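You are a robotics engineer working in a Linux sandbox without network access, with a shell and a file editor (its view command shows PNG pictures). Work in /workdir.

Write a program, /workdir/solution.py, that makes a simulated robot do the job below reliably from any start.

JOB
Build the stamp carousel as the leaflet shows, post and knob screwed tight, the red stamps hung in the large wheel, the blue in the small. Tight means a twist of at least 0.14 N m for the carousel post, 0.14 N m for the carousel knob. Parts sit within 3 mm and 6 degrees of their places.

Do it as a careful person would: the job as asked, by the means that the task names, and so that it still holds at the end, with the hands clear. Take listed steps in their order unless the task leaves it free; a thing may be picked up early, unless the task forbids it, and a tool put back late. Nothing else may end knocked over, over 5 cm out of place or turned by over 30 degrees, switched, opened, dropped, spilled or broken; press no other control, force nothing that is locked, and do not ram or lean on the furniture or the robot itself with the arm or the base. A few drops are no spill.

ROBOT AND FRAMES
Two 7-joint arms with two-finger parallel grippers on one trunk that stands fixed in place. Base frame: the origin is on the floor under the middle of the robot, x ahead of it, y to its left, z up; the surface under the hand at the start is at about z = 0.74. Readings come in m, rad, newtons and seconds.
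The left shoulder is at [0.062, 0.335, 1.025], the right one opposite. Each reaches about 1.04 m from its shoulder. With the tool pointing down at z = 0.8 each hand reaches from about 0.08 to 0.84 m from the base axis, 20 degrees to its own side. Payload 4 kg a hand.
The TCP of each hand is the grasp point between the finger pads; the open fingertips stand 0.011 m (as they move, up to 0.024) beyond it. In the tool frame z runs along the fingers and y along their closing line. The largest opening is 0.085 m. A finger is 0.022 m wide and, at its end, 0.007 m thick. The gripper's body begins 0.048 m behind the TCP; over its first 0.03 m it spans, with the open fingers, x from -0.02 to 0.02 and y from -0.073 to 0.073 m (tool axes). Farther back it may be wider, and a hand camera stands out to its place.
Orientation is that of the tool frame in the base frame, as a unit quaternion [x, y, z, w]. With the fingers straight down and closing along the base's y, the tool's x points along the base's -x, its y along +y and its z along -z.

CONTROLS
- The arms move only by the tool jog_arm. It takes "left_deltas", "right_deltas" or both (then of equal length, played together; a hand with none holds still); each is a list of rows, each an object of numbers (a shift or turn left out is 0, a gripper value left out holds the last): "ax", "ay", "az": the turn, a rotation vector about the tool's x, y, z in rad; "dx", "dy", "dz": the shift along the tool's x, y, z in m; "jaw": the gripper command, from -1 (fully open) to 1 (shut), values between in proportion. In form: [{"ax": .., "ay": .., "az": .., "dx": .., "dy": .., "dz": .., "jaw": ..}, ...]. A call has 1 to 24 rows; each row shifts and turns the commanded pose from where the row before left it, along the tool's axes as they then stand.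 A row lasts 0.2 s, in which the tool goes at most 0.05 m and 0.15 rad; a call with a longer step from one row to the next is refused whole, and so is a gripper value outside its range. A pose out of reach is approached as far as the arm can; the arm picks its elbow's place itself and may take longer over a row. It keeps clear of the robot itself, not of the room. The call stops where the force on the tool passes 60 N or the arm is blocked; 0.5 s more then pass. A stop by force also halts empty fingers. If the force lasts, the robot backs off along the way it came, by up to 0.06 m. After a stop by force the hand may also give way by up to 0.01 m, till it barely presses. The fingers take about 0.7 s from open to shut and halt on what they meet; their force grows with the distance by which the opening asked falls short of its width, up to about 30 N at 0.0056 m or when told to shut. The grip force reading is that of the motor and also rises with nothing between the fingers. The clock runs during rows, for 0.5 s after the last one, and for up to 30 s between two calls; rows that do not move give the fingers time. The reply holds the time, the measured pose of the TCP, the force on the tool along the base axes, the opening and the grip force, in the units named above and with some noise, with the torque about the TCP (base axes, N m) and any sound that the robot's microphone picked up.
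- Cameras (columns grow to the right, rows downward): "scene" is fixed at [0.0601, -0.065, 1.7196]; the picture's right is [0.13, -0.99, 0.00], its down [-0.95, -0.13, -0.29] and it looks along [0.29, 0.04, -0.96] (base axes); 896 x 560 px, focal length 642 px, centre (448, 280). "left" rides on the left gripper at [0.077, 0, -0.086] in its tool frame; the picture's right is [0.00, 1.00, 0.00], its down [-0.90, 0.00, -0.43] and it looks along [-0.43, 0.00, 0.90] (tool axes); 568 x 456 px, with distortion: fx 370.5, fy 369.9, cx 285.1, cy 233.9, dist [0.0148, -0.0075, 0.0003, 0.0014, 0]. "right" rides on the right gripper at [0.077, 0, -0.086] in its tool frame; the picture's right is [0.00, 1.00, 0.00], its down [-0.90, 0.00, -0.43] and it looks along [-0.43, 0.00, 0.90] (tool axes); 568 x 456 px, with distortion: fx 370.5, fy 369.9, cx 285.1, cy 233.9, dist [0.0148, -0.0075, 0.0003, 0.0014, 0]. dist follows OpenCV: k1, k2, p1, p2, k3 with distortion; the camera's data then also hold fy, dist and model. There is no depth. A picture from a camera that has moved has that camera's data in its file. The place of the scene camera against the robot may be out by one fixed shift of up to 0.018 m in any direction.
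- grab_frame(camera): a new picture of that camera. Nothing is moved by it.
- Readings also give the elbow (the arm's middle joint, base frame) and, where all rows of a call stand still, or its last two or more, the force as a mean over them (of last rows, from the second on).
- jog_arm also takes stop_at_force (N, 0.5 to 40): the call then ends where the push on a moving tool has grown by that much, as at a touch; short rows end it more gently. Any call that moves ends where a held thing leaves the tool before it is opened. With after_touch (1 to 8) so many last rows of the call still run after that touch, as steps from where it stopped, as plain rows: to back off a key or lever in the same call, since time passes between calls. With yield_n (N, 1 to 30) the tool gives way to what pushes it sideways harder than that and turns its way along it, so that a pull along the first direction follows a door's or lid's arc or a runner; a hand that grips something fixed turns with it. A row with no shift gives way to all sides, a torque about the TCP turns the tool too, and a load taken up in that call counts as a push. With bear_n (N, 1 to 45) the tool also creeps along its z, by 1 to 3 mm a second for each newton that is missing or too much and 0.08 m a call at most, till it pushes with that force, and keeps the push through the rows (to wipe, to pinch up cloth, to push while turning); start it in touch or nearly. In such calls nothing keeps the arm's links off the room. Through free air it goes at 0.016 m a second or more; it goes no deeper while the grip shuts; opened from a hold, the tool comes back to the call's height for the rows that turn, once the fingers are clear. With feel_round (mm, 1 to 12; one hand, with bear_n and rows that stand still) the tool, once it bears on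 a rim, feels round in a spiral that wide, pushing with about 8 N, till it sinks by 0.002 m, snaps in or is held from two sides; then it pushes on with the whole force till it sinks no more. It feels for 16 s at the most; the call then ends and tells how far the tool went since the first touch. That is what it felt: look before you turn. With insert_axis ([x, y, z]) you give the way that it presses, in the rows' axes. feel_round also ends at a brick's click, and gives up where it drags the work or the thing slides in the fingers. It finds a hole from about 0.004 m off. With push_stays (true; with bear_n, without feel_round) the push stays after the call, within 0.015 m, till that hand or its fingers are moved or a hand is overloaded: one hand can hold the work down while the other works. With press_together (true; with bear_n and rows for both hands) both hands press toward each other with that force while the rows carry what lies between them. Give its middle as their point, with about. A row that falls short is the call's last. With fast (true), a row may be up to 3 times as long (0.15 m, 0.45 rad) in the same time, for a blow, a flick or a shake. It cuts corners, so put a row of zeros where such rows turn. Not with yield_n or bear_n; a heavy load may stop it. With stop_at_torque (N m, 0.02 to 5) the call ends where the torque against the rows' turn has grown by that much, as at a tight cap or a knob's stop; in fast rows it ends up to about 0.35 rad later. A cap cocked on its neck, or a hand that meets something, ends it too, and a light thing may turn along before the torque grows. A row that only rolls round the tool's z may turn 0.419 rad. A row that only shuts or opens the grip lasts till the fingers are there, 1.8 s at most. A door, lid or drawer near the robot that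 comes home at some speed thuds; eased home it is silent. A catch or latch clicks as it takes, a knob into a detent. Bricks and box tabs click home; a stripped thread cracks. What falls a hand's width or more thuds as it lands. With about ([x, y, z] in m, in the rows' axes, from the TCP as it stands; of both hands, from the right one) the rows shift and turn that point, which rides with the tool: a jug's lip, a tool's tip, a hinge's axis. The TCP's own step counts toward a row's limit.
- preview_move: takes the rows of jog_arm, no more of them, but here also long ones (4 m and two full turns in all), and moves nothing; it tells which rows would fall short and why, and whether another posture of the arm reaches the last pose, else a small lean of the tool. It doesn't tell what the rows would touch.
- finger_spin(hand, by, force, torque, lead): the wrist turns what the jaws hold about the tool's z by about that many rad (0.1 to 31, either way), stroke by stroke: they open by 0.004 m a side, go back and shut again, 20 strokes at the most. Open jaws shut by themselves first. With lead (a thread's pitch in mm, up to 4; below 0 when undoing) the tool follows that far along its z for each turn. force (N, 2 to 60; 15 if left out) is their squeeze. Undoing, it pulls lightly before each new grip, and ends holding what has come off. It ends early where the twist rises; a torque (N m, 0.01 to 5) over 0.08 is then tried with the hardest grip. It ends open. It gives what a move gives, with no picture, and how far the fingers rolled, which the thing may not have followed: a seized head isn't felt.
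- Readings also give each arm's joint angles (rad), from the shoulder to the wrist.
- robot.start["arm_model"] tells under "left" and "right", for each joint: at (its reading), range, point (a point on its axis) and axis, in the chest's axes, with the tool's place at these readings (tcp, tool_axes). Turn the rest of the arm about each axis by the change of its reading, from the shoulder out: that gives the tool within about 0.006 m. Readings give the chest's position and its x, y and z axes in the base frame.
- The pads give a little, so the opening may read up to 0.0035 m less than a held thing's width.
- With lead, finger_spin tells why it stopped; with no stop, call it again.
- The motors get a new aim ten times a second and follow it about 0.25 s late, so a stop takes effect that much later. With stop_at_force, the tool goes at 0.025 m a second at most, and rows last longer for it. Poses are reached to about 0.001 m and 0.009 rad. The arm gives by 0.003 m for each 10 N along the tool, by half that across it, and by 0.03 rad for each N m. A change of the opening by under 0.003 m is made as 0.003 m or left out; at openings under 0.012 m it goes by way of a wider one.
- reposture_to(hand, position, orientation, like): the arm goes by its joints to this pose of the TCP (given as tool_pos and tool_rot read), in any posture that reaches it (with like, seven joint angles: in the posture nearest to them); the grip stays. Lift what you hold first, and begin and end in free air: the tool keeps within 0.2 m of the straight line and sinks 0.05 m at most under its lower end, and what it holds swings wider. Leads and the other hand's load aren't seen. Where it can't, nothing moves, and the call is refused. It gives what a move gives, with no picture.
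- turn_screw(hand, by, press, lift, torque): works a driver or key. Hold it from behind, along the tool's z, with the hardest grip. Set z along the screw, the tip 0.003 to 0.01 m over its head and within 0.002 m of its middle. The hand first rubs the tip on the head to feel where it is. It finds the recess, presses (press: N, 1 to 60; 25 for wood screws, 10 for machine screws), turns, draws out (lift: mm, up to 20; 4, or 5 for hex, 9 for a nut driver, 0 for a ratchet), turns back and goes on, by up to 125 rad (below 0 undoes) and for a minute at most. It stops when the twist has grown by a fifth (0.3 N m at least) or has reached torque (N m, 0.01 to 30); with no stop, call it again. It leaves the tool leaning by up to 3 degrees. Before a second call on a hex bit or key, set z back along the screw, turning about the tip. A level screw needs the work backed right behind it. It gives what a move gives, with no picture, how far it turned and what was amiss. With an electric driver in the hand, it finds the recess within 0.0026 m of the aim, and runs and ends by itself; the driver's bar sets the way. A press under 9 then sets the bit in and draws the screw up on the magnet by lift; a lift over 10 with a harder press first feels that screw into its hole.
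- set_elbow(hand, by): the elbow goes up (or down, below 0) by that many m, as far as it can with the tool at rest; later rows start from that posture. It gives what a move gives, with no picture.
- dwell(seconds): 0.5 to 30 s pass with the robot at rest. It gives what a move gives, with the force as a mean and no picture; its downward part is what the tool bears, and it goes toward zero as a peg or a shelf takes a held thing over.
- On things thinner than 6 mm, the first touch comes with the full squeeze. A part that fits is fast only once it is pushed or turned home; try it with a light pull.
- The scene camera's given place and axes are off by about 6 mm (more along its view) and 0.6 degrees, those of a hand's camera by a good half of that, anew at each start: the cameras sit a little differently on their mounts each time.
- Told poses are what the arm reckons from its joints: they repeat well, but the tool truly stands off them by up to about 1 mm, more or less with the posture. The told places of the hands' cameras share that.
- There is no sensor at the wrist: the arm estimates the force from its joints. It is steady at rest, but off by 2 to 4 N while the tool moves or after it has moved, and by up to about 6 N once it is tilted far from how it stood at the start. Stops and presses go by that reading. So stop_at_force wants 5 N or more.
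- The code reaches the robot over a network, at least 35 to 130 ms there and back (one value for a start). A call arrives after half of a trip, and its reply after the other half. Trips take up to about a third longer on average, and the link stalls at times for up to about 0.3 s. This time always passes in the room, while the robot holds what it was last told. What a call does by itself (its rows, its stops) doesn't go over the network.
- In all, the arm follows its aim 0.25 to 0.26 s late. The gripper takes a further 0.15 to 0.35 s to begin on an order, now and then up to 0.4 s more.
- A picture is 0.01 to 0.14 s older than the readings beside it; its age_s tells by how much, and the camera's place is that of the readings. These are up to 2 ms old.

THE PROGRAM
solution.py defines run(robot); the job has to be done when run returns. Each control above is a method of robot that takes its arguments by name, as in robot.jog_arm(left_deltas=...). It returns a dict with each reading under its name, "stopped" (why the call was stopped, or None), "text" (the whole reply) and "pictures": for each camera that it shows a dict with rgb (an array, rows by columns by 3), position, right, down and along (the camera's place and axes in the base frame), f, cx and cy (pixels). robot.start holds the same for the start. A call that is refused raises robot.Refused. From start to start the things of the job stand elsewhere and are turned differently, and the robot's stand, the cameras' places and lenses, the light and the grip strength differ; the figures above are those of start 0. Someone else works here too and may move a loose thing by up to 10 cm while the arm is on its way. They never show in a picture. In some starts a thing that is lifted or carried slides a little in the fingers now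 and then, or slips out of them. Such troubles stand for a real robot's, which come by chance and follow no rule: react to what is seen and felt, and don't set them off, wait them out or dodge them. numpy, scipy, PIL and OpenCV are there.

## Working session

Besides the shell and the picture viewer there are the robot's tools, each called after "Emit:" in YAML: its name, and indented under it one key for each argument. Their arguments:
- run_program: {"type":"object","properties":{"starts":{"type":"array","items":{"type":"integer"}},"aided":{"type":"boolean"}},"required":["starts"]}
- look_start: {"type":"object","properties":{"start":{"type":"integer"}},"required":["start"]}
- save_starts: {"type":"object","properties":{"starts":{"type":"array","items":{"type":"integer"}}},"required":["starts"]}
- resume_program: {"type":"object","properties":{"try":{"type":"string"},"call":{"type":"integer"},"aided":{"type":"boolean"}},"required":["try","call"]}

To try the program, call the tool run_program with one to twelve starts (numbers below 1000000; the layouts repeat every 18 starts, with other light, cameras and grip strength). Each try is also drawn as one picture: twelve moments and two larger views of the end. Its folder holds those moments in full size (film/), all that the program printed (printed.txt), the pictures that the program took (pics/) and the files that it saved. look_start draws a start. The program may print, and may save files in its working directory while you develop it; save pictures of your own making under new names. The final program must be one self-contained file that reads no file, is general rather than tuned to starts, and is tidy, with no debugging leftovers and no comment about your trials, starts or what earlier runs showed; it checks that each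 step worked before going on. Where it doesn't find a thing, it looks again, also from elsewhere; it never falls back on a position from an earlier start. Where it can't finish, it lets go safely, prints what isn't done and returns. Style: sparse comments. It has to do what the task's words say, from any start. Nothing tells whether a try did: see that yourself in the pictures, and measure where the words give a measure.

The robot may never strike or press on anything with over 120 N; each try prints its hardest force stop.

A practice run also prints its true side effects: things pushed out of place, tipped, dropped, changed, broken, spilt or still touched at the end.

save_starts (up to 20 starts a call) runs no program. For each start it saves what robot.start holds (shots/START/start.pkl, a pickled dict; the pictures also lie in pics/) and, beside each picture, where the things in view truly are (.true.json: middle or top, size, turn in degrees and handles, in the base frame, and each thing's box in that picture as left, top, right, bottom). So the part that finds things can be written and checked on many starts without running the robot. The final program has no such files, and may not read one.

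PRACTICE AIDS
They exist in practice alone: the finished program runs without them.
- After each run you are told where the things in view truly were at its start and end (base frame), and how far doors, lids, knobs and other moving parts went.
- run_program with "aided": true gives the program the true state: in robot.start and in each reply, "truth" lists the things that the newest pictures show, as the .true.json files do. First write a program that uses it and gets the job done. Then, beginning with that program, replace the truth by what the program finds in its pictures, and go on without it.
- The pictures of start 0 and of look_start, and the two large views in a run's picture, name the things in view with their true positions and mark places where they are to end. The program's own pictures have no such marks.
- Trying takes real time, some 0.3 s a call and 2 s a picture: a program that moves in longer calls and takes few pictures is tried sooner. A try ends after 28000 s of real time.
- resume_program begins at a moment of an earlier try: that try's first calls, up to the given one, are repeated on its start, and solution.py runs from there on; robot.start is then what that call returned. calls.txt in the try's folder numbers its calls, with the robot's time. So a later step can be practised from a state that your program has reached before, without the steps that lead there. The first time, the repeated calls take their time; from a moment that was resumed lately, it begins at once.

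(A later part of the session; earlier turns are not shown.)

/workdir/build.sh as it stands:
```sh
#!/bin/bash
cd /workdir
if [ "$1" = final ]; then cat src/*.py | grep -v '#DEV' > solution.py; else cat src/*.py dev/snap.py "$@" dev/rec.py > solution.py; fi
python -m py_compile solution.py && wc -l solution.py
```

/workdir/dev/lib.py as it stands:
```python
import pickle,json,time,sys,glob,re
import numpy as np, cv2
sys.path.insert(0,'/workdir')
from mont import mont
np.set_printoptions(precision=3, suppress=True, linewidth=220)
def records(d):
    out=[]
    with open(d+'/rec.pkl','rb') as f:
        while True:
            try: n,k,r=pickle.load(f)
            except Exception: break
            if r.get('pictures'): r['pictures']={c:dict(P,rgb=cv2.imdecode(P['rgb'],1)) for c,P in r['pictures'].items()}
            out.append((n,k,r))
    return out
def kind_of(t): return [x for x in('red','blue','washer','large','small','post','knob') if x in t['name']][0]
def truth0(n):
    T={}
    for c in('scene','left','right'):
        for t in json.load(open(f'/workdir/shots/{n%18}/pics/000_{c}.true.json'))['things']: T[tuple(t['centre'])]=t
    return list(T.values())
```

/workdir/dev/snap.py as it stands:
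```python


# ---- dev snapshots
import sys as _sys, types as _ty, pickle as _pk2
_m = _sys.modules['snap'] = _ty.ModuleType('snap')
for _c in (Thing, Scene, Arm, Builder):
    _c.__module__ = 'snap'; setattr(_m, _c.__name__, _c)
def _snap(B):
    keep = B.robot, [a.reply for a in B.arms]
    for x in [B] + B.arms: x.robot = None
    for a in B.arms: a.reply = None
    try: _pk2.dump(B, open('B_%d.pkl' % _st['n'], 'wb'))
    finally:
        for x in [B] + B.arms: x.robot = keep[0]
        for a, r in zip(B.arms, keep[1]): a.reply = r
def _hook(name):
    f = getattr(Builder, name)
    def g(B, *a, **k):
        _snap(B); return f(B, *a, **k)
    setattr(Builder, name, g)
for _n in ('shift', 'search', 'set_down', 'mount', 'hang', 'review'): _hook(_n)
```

View /workdir/view/ends2.png

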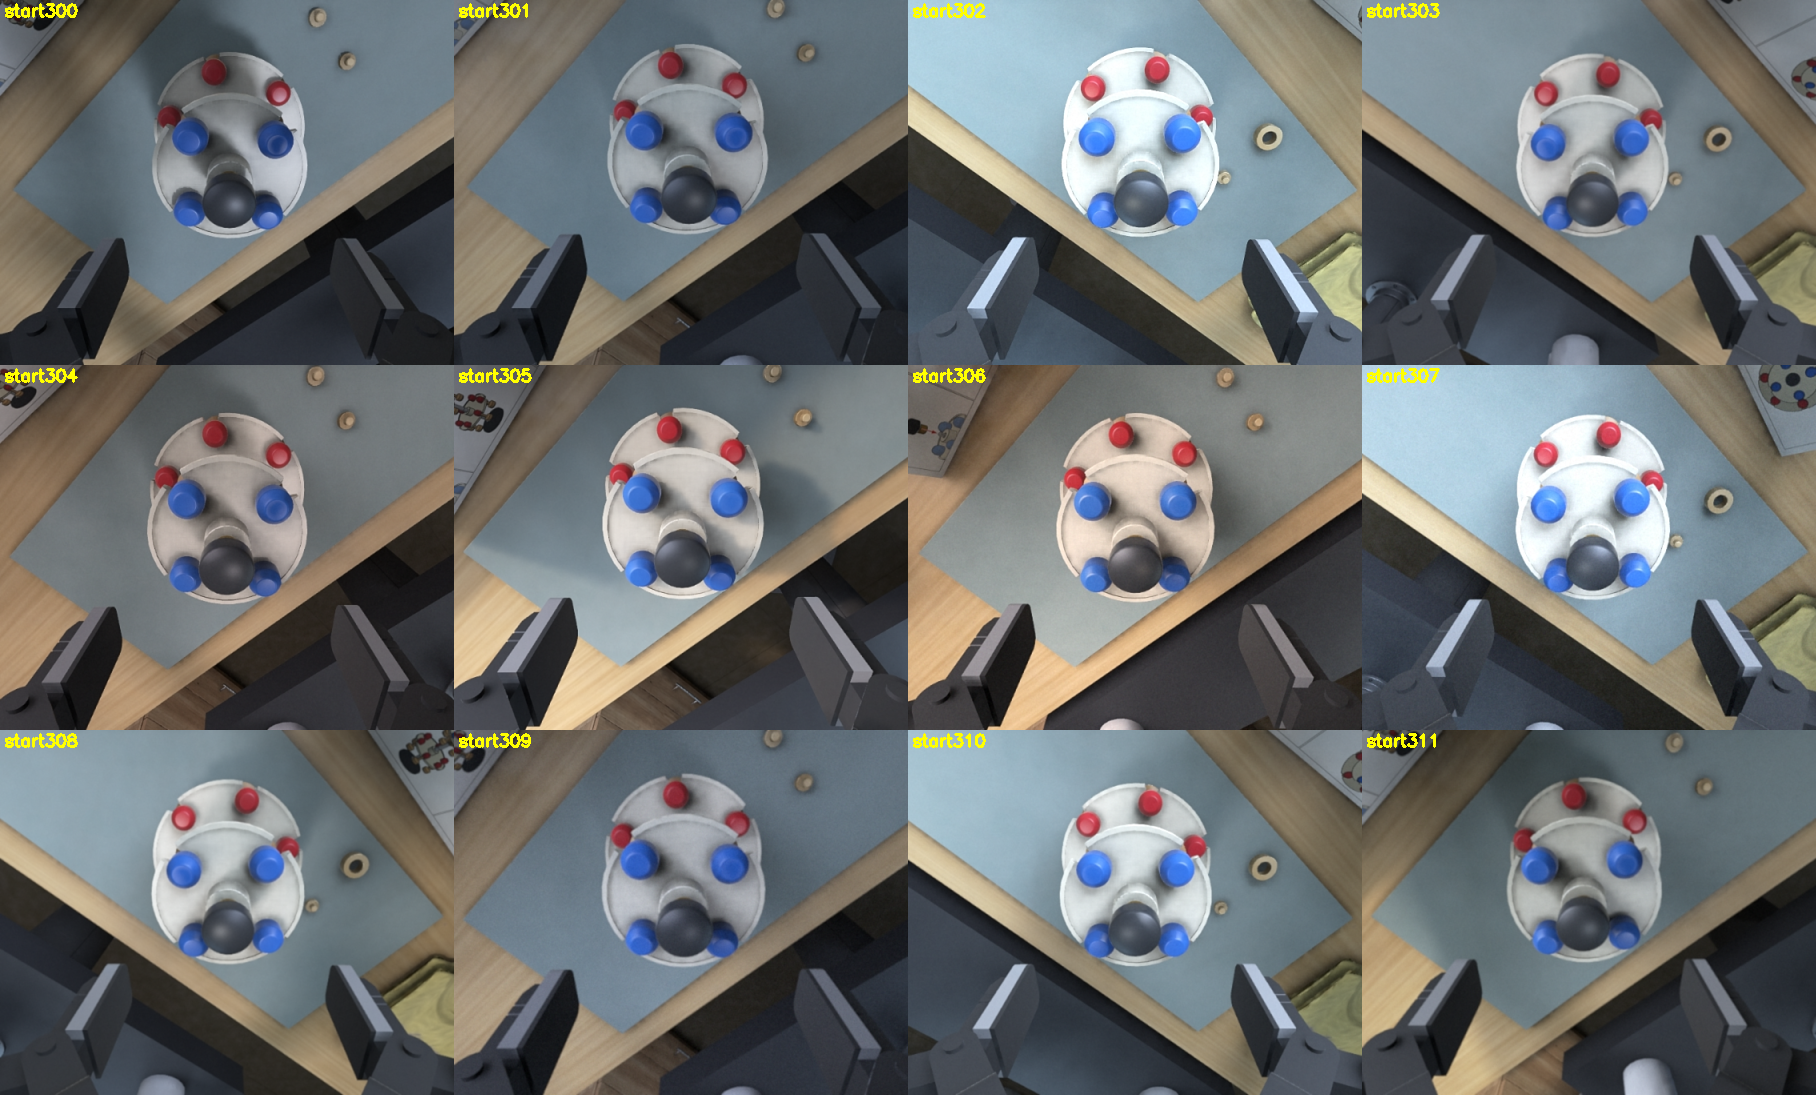

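View /workdir/view/ends3.png

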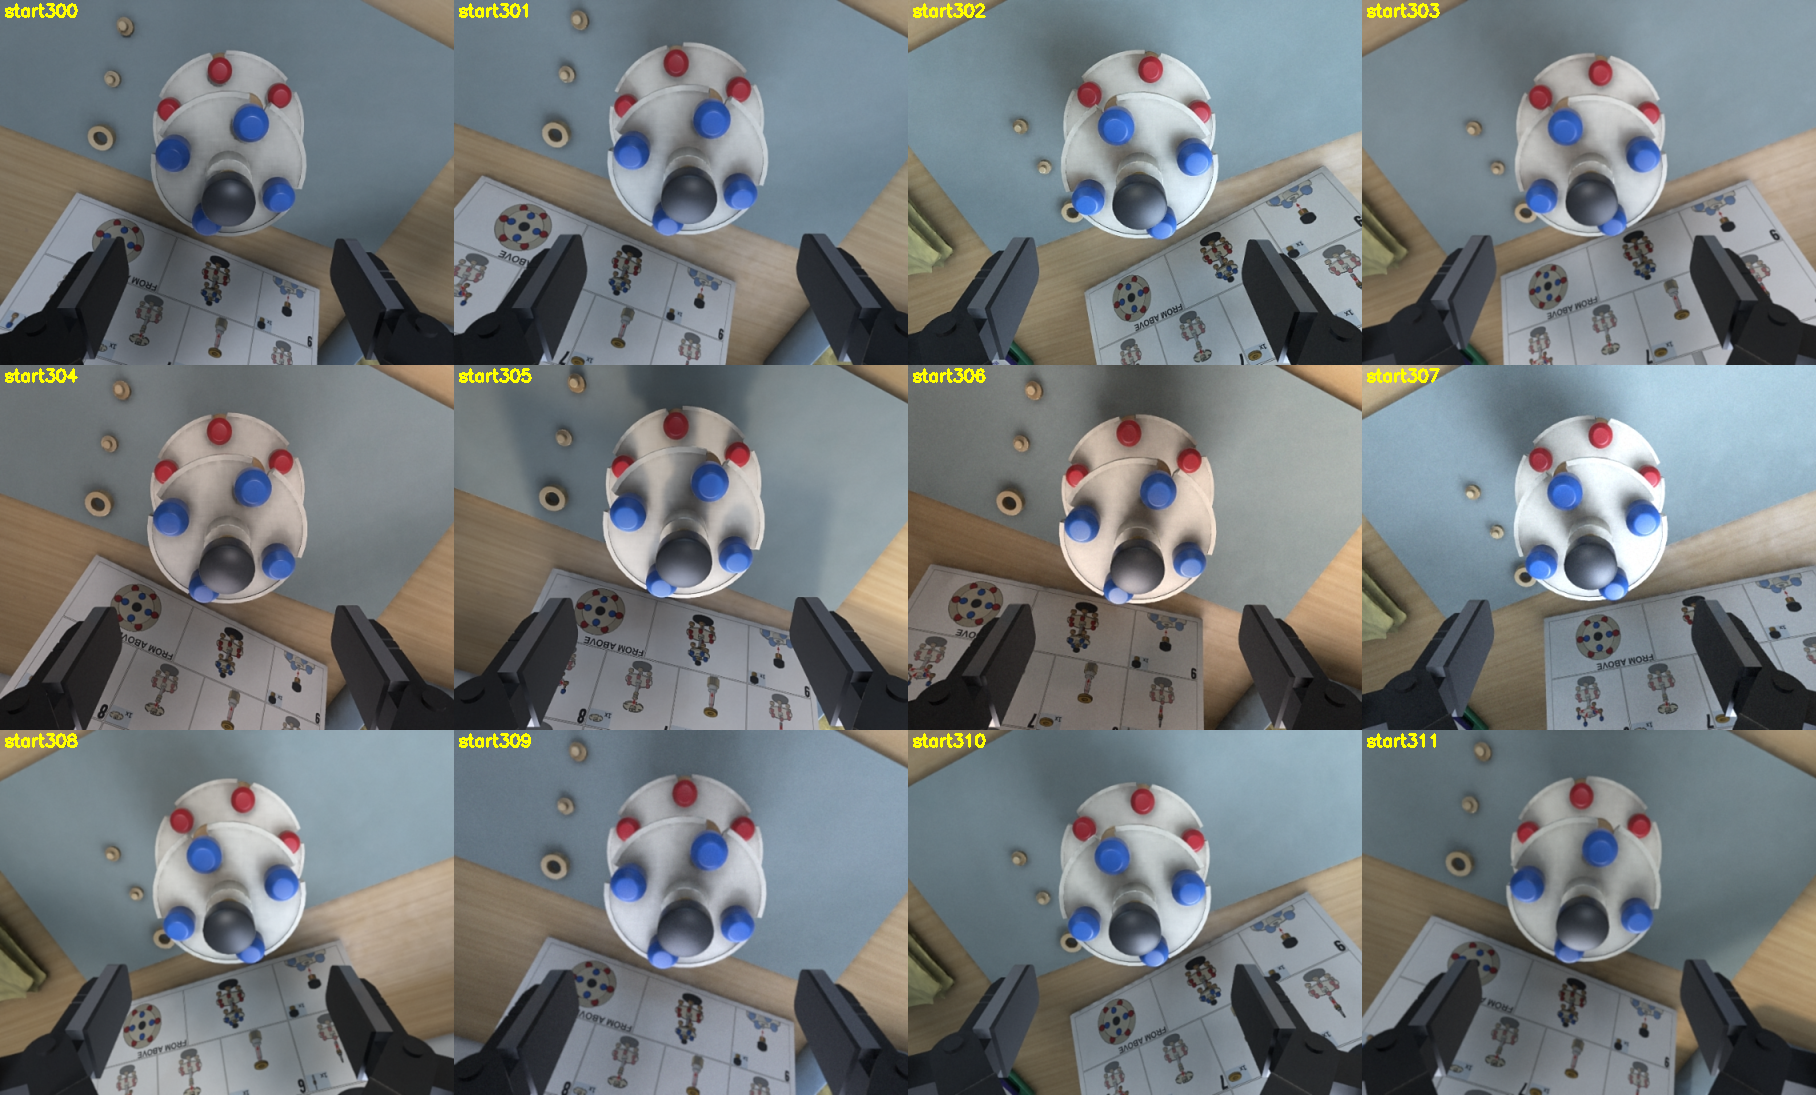

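View /workdir/start0/pics/000_scene.png

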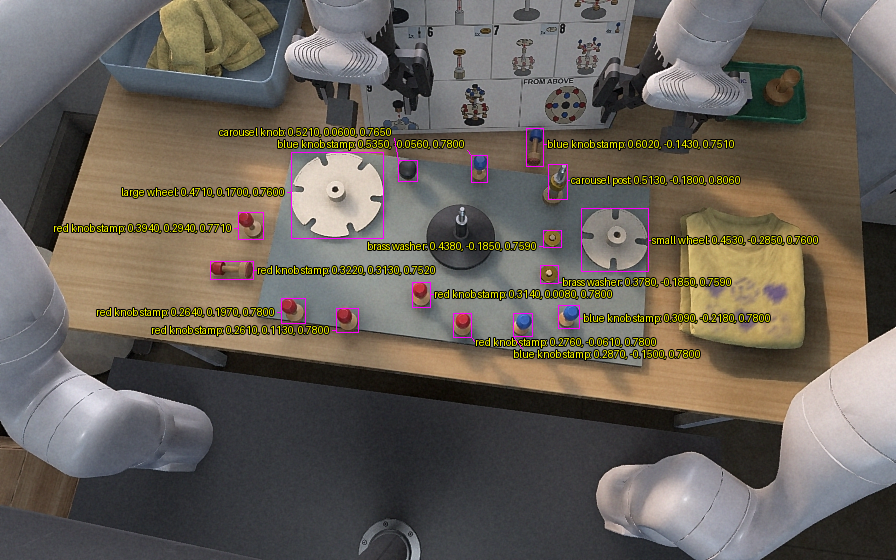

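```bash
cd /workdir && cat dev/yaws.py; python dev/yaws.py 029 2>&1 | cut -c1-260; cat dev/tr.py
```

```text
import pickle,glob,sys,numpy as np
def recs(d):
    with open(d+'/rec.pkl','rb') as f:
        while True:
            try: yield pickle.load(f)
            except Exception: return
for d in sys.argv[1:]:
    last={}; print(d)
    for i,(n,k,r) in enumerate(recs(d)):
        tr=r.get('truth') or []
        if isinstance(tr,dict): tr=tr.get('things',tr)
        for t in tr:
            if 'wheel' in t['name'] and t['centre'][2]>0.84 and abs(t['centre'][2]-(0.845 if 'large' in t['name'] else 0.948))<0.0015:
                key=[x for x in t if 'turn' in x or 'yaw' in x][0]; y=t[key]; p=np.array(t['centre'][:2])
                if t['name'] not in last or abs((y-last[t['name']][0]+180)%360-180)>=2 or np.abs(p-last[t['name']][1]).max()>0.0015:
                    print('  ',i,n,{a:b for a,b in k.items() if 'deltas' not in a},t['name'],y,p); last[t['name']]=y,p
029
Traceback (most recent call last):
  File "/workdir/dev/yaws.py", line 9, in <module>
    for i,(n,k,r) in enumerate(recs(d)):
                     ~~~~~~~~~^^^^^^^^^
  File "/workdir/dev/yaws.py", line 3, in recs
    with open(d+'/rec.pkl','rb') as f:
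         ~~~~^^^^^^^^^^^^^^^^^^^
FileNotFoundError: [Errno 2] No such file or directory: '029/rec.pkl'
exec(open('dev/lib.py').read())
d=sys.argv[1]; a,b=int(sys.argv[2]),int(sys.argv[3]); keys=sys.argv[4:]
R=records(d)
for i in range(a,min(b+1,len(R))):
    n,k,r=R[i]
    tr=r.get('truth') or []
    if isinstance(tr,dict): tr=tr.get('things',tr)
    s=[(t['name'][-8:],t['centre'],t.get('size'),t.get('yaw', t.get('turn'))) for t in tr if any(t['name'].endswith(x) for x in keys)]
    opts={x:v for x,v in k.items() if 'deltas' not in x}
    print(i,n,opts,r.get('time'),[ (sd[0],r[sd+'_tool_pos'],r[sd+'_force']) for sd in('left','right') if sd+'_deltas' in k and sd+'_tool_pos' in r],s)
```

```bash
cd /workdir && python dev/yaws.py runs/029_* runs/028_* 2>&1 | cut -c1-150 | sed -e "s/{'camera': '[a-z]*'}//" -e 's/np.float64//' | awk '{print}' | head -150
```

```text
runs/029_start127
   116 jog_arm {'stop_at_force': 8} large wheel -30.0 [ 0.523 -0.04 ]
   330 jog_arm {'stop_at_force': 8} small wheel -90.0 [ 0.524 -0.04 ]
   427 jog_arm {'stop_at_force': 8} small wheel -91.0 [ 0.525 -0.038]
runs/029_start131
   155 jog_arm {'stop_at_force': 8} large wheel 150.0 [0.473 0.11 ]
   190 jog_arm {'stop_at_force': 8} large wheel 148.0 [0.473 0.11 ]
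   349 jog_arm {'stop_at_force': 8} small wheel -90.0 [0.473 0.11 ]
runs/029_start132
   119 jog_arm {'stop_at_force': 8} large wheel -91.0 [0.472 0.11 ]
   172 jog_arm {'stop_at_force': 8} large wheel -89.0 [0.473 0.11 ]
   248 jog_arm {'bear_n': 8, 'feel_round': 3} large wheel -91.0 [0.473 0.11 ]
   318 jog_arm {'stop_at_force': 8} small wheel -90.0 [0.472 0.11 ]
runs/029_start133
   100 jog_arm {'stop_at_force': 8} large wheel -90.0 [0.473 0.11 ]
   309 jog_arm {'stop_at_force': 8} small wheel -90.0 [0.472 0.11 ]
runs/029_start134
   103 jog_arm {'bear_n': 8, 'feel_round': 2} large wheel -91.0 [ 0.473 -0.09 ]
   122 jog_arm {'stop_at_force': 8} large wheel -89.0 [ 0.473 -0.09 ]
   295 jog_arm {'stop_at_force': 8} small wheel -90.0 [ 0.474 -0.09 ]
runs/029_start135
   188 jog_arm {'stop_at_force': 8} large wheel -89.0 [0.473 0.01 ]
   383 jog_arm {'stop_at_force': 8} small wheel -180.0 [0.474 0.01 ]
   454 jog_arm {'stop_at_force': 8} small wheel 178.0 [0.473 0.01 ]
runs/029_start136
   118 jog_arm {'stop_at_force': 8} large wheel -90.0 [0.473 0.06 ]
   189 jog_arm {'stop_at_force': 8} large wheel -87.0 [0.473 0.06 ]
   335 jog_arm {'stop_at_force': 8} small wheel -180.0 [0.473 0.061]
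   391 jog_arm {} small wheel 178.0 [0.473 0.061]
runs/029_start137
   85 jog_arm {'stop_at_force': 8} large wheel -90.0 [0.473 0.01 ]
   172 jog_arm {'stop_at_force': 8} large wheel -88.0 [0.473 0.01 ]
   275 jog_arm {'stop_at_force': 8} small wheel -90.0 [0.473 0.01 ]
   347 jog_arm {'stop_at_force': 8} small wheel -93.0 [0.473 0.01 ]
runs/029_start138
   130 jog_arm {'stop_at_force': 8} large wheel 150.0 [ 0.473 -0.039]
   360 jog_arm {'stop_at_force': 8} small wheel -90.0 [ 0.473 -0.04 ]
   482 finger_spin {'hand': 'left', 'by': 0.5, 'force': 60, 'torque': 0.3, 'lead': (1.25)} small wheel -92.0 [ 0.472 -0.04 ]
runs/029_start139
   133 jog_arm {'stop_at_force': 8} large wheel -90.0 [0.523 0.06 ]
   168 jog_arm {'stop_at_force': 8} large wheel -92.0 [0.523 0.06 ]
   384 jog_arm {'stop_at_force': 8} small wheel -90.0 [0.524 0.06 ]
   504 finger_spin {'hand': 'left', 'by': 3.0, 'force': 15, 'torque': 0.2, 'lead': (1.25)} small wheel -92.0 [0.523 0.06 ]
   506 finger_spin {'hand': 'left', 'by': 0.5, 'force': 60, 'torque': 0.3, 'lead': (1.25)} small wheel -97.0 [0.523 0.06 ]
runs/029_start140
   120 jog_arm {'stop_at_force': 8} large wheel -90.0 [0.523 0.06 ]
   174 jog_arm {'stop_at_force': 8} large wheel -88.0 [0.523 0.06 ]
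   338 jog_arm {'stop_at_force': 8} small wheel -90.0 [0.523 0.06 ]
   451 finger_spin {'hand': 'right', 'by': 3.0, 'force': 15, 'torque': 0.2, 'lead': (1.25)} small wheel -92.0 [0.523 0.06 ]
runs/029_start141
   106 jog_arm {'stop_at_force': 8} large wheel -89.0 [ 0.423 -0.04 ]
   304 jog_arm {'stop_at_force': 8} small wheel 90.0 [ 0.423 -0.04 ]
runs/028_start113
   183 jog_arm {'stop_at_force': 8} large wheel 150.0 [0.473 0.11 ]
   292 jog_arm {'stop_at_force': 8} large wheel 148.0 [0.473 0.11 ]
   419 jog_arm {'stop_at_force': 8} small wheel -90.0 [0.472 0.111]
   491 jog_arm {'stop_at_force': 8} small wheel -92.0 [0.472 0.11 ]
runs/028_start115
   105 jog_arm {'stop_at_force': 8} large wheel -90.0 [0.473 0.11 ]
   322 jog_arm {'stop_at_force': 8} small wheel -90.0 [0.473 0.11 ]
   356 jog_arm {'stop_at_force': 8} small wheel -92.0 [0.473 0.11 ]
runs/028_start116
   122 jog_arm {'stop_at_force': 8} large wheel -90.0 [ 0.473 -0.09 ]
   340 jog_arm {'stop_at_force': 8} small wheel -90.0 [ 0.473 -0.09 ]
runs/028_start123
   107 jog_arm {'stop_at_force': 8} large wheel -90.0 [ 0.423 -0.04 ]
   302 jog_arm {'stop_at_force': 8} small wheel 90.0 [ 0.423 -0.04 ]
   374 jog_arm {'stop_at_force': 8} small wheel 92.0 [ 0.423 -0.04 ]
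runs/028_start124
   103 jog_arm {'stop_at_force': 8} large wheel -90.0 [0.523 0.06 ]
   314 jog_arm {'stop_at_force': 8} small wheel -90.0 [0.523 0.06 ]
   409 finger_spin {'hand': 'left', 'by': 3.0, 'force': 15, 'torque': 0.2, 'lead': (1.25)} small wheel -92.0 [0.523 0.06 ]
runs/028_start125
   118 jog_arm {'stop_at_force': 8} large wheel -90.0 [0.573 0.01 ]
   188 jog_arm {'stop_at_force': 8} large wheel -88.0 [0.573 0.01 ]
   315 jog_arm {'stop_at_force': 8} small wheel -90.0 [0.573 0.01 ]
runs/028_start126
   183 jog_arm {'stop_at_force': 8} large wheel -90.0 [ 0.423 -0.04 ]
   378 jog_arm {'stop_at_force': 8} small wheel 0.0 [ 0.423 -0.04 ]
   414 jog_arm {'stop_at_force': 8} small wheel -2.0 [ 0.423 -0.04 ]
runs/028_start127
runs/028_start128
   115 jog_arm {'bear_n': 8, 'feel_round': 2} large wheel -91.0 [ 0.523 -0.09 ]
   168 jog_arm {'stop_at_force': 8} large wheel -93.0 [ 0.523 -0.09 ]
   312 jog_arm {'stop_at_force': 8} small wheel 180.0 [ 0.523 -0.089]
runs/028_start129
   116 jog_arm {'stop_at_force': 8} large wheel -90.0 [0.523 0.06 ]
   171 jog_arm {} large wheel -92.0 [0.523 0.06 ]
   311 jog_arm {'stop_at_force': 8} small wheel 0.0 [0.523 0.06 ]
runs/028_start130
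   98 jog_arm {'stop_at_force': 8} large wheel -90.0 [0.423 0.06 ]
   187 jog_arm {'stop_at_force': 8} large wheel -92.0 [0.423 0.061]
   331 jog_arm {'stop_at_force': 8} small wheel 0.0 [0.423 0.06 ]
runs/028_start213
   102 jog_arm {'stop_at_force': 8} large wheel -90.0 [ 0.423 -0.039]
   190 jog_arm {'stop_at_force': 8} large wheel -92.0 [ 0.423 -0.04 ]
   319 jog_arm {'stop_at_force': 8} small wheel 90.0 [ 0.423 -0.04 ]
```

```bash
cd /workdir && cp solution.py dev/final_030.py && cp -r src dev/src_030 && ./build.sh && df -h /workdir | tail -1 && du -sh runs
```

```text
1748 solution.py
/dev/vda        252G   12G   70G  15% /
9.9G	runs
```

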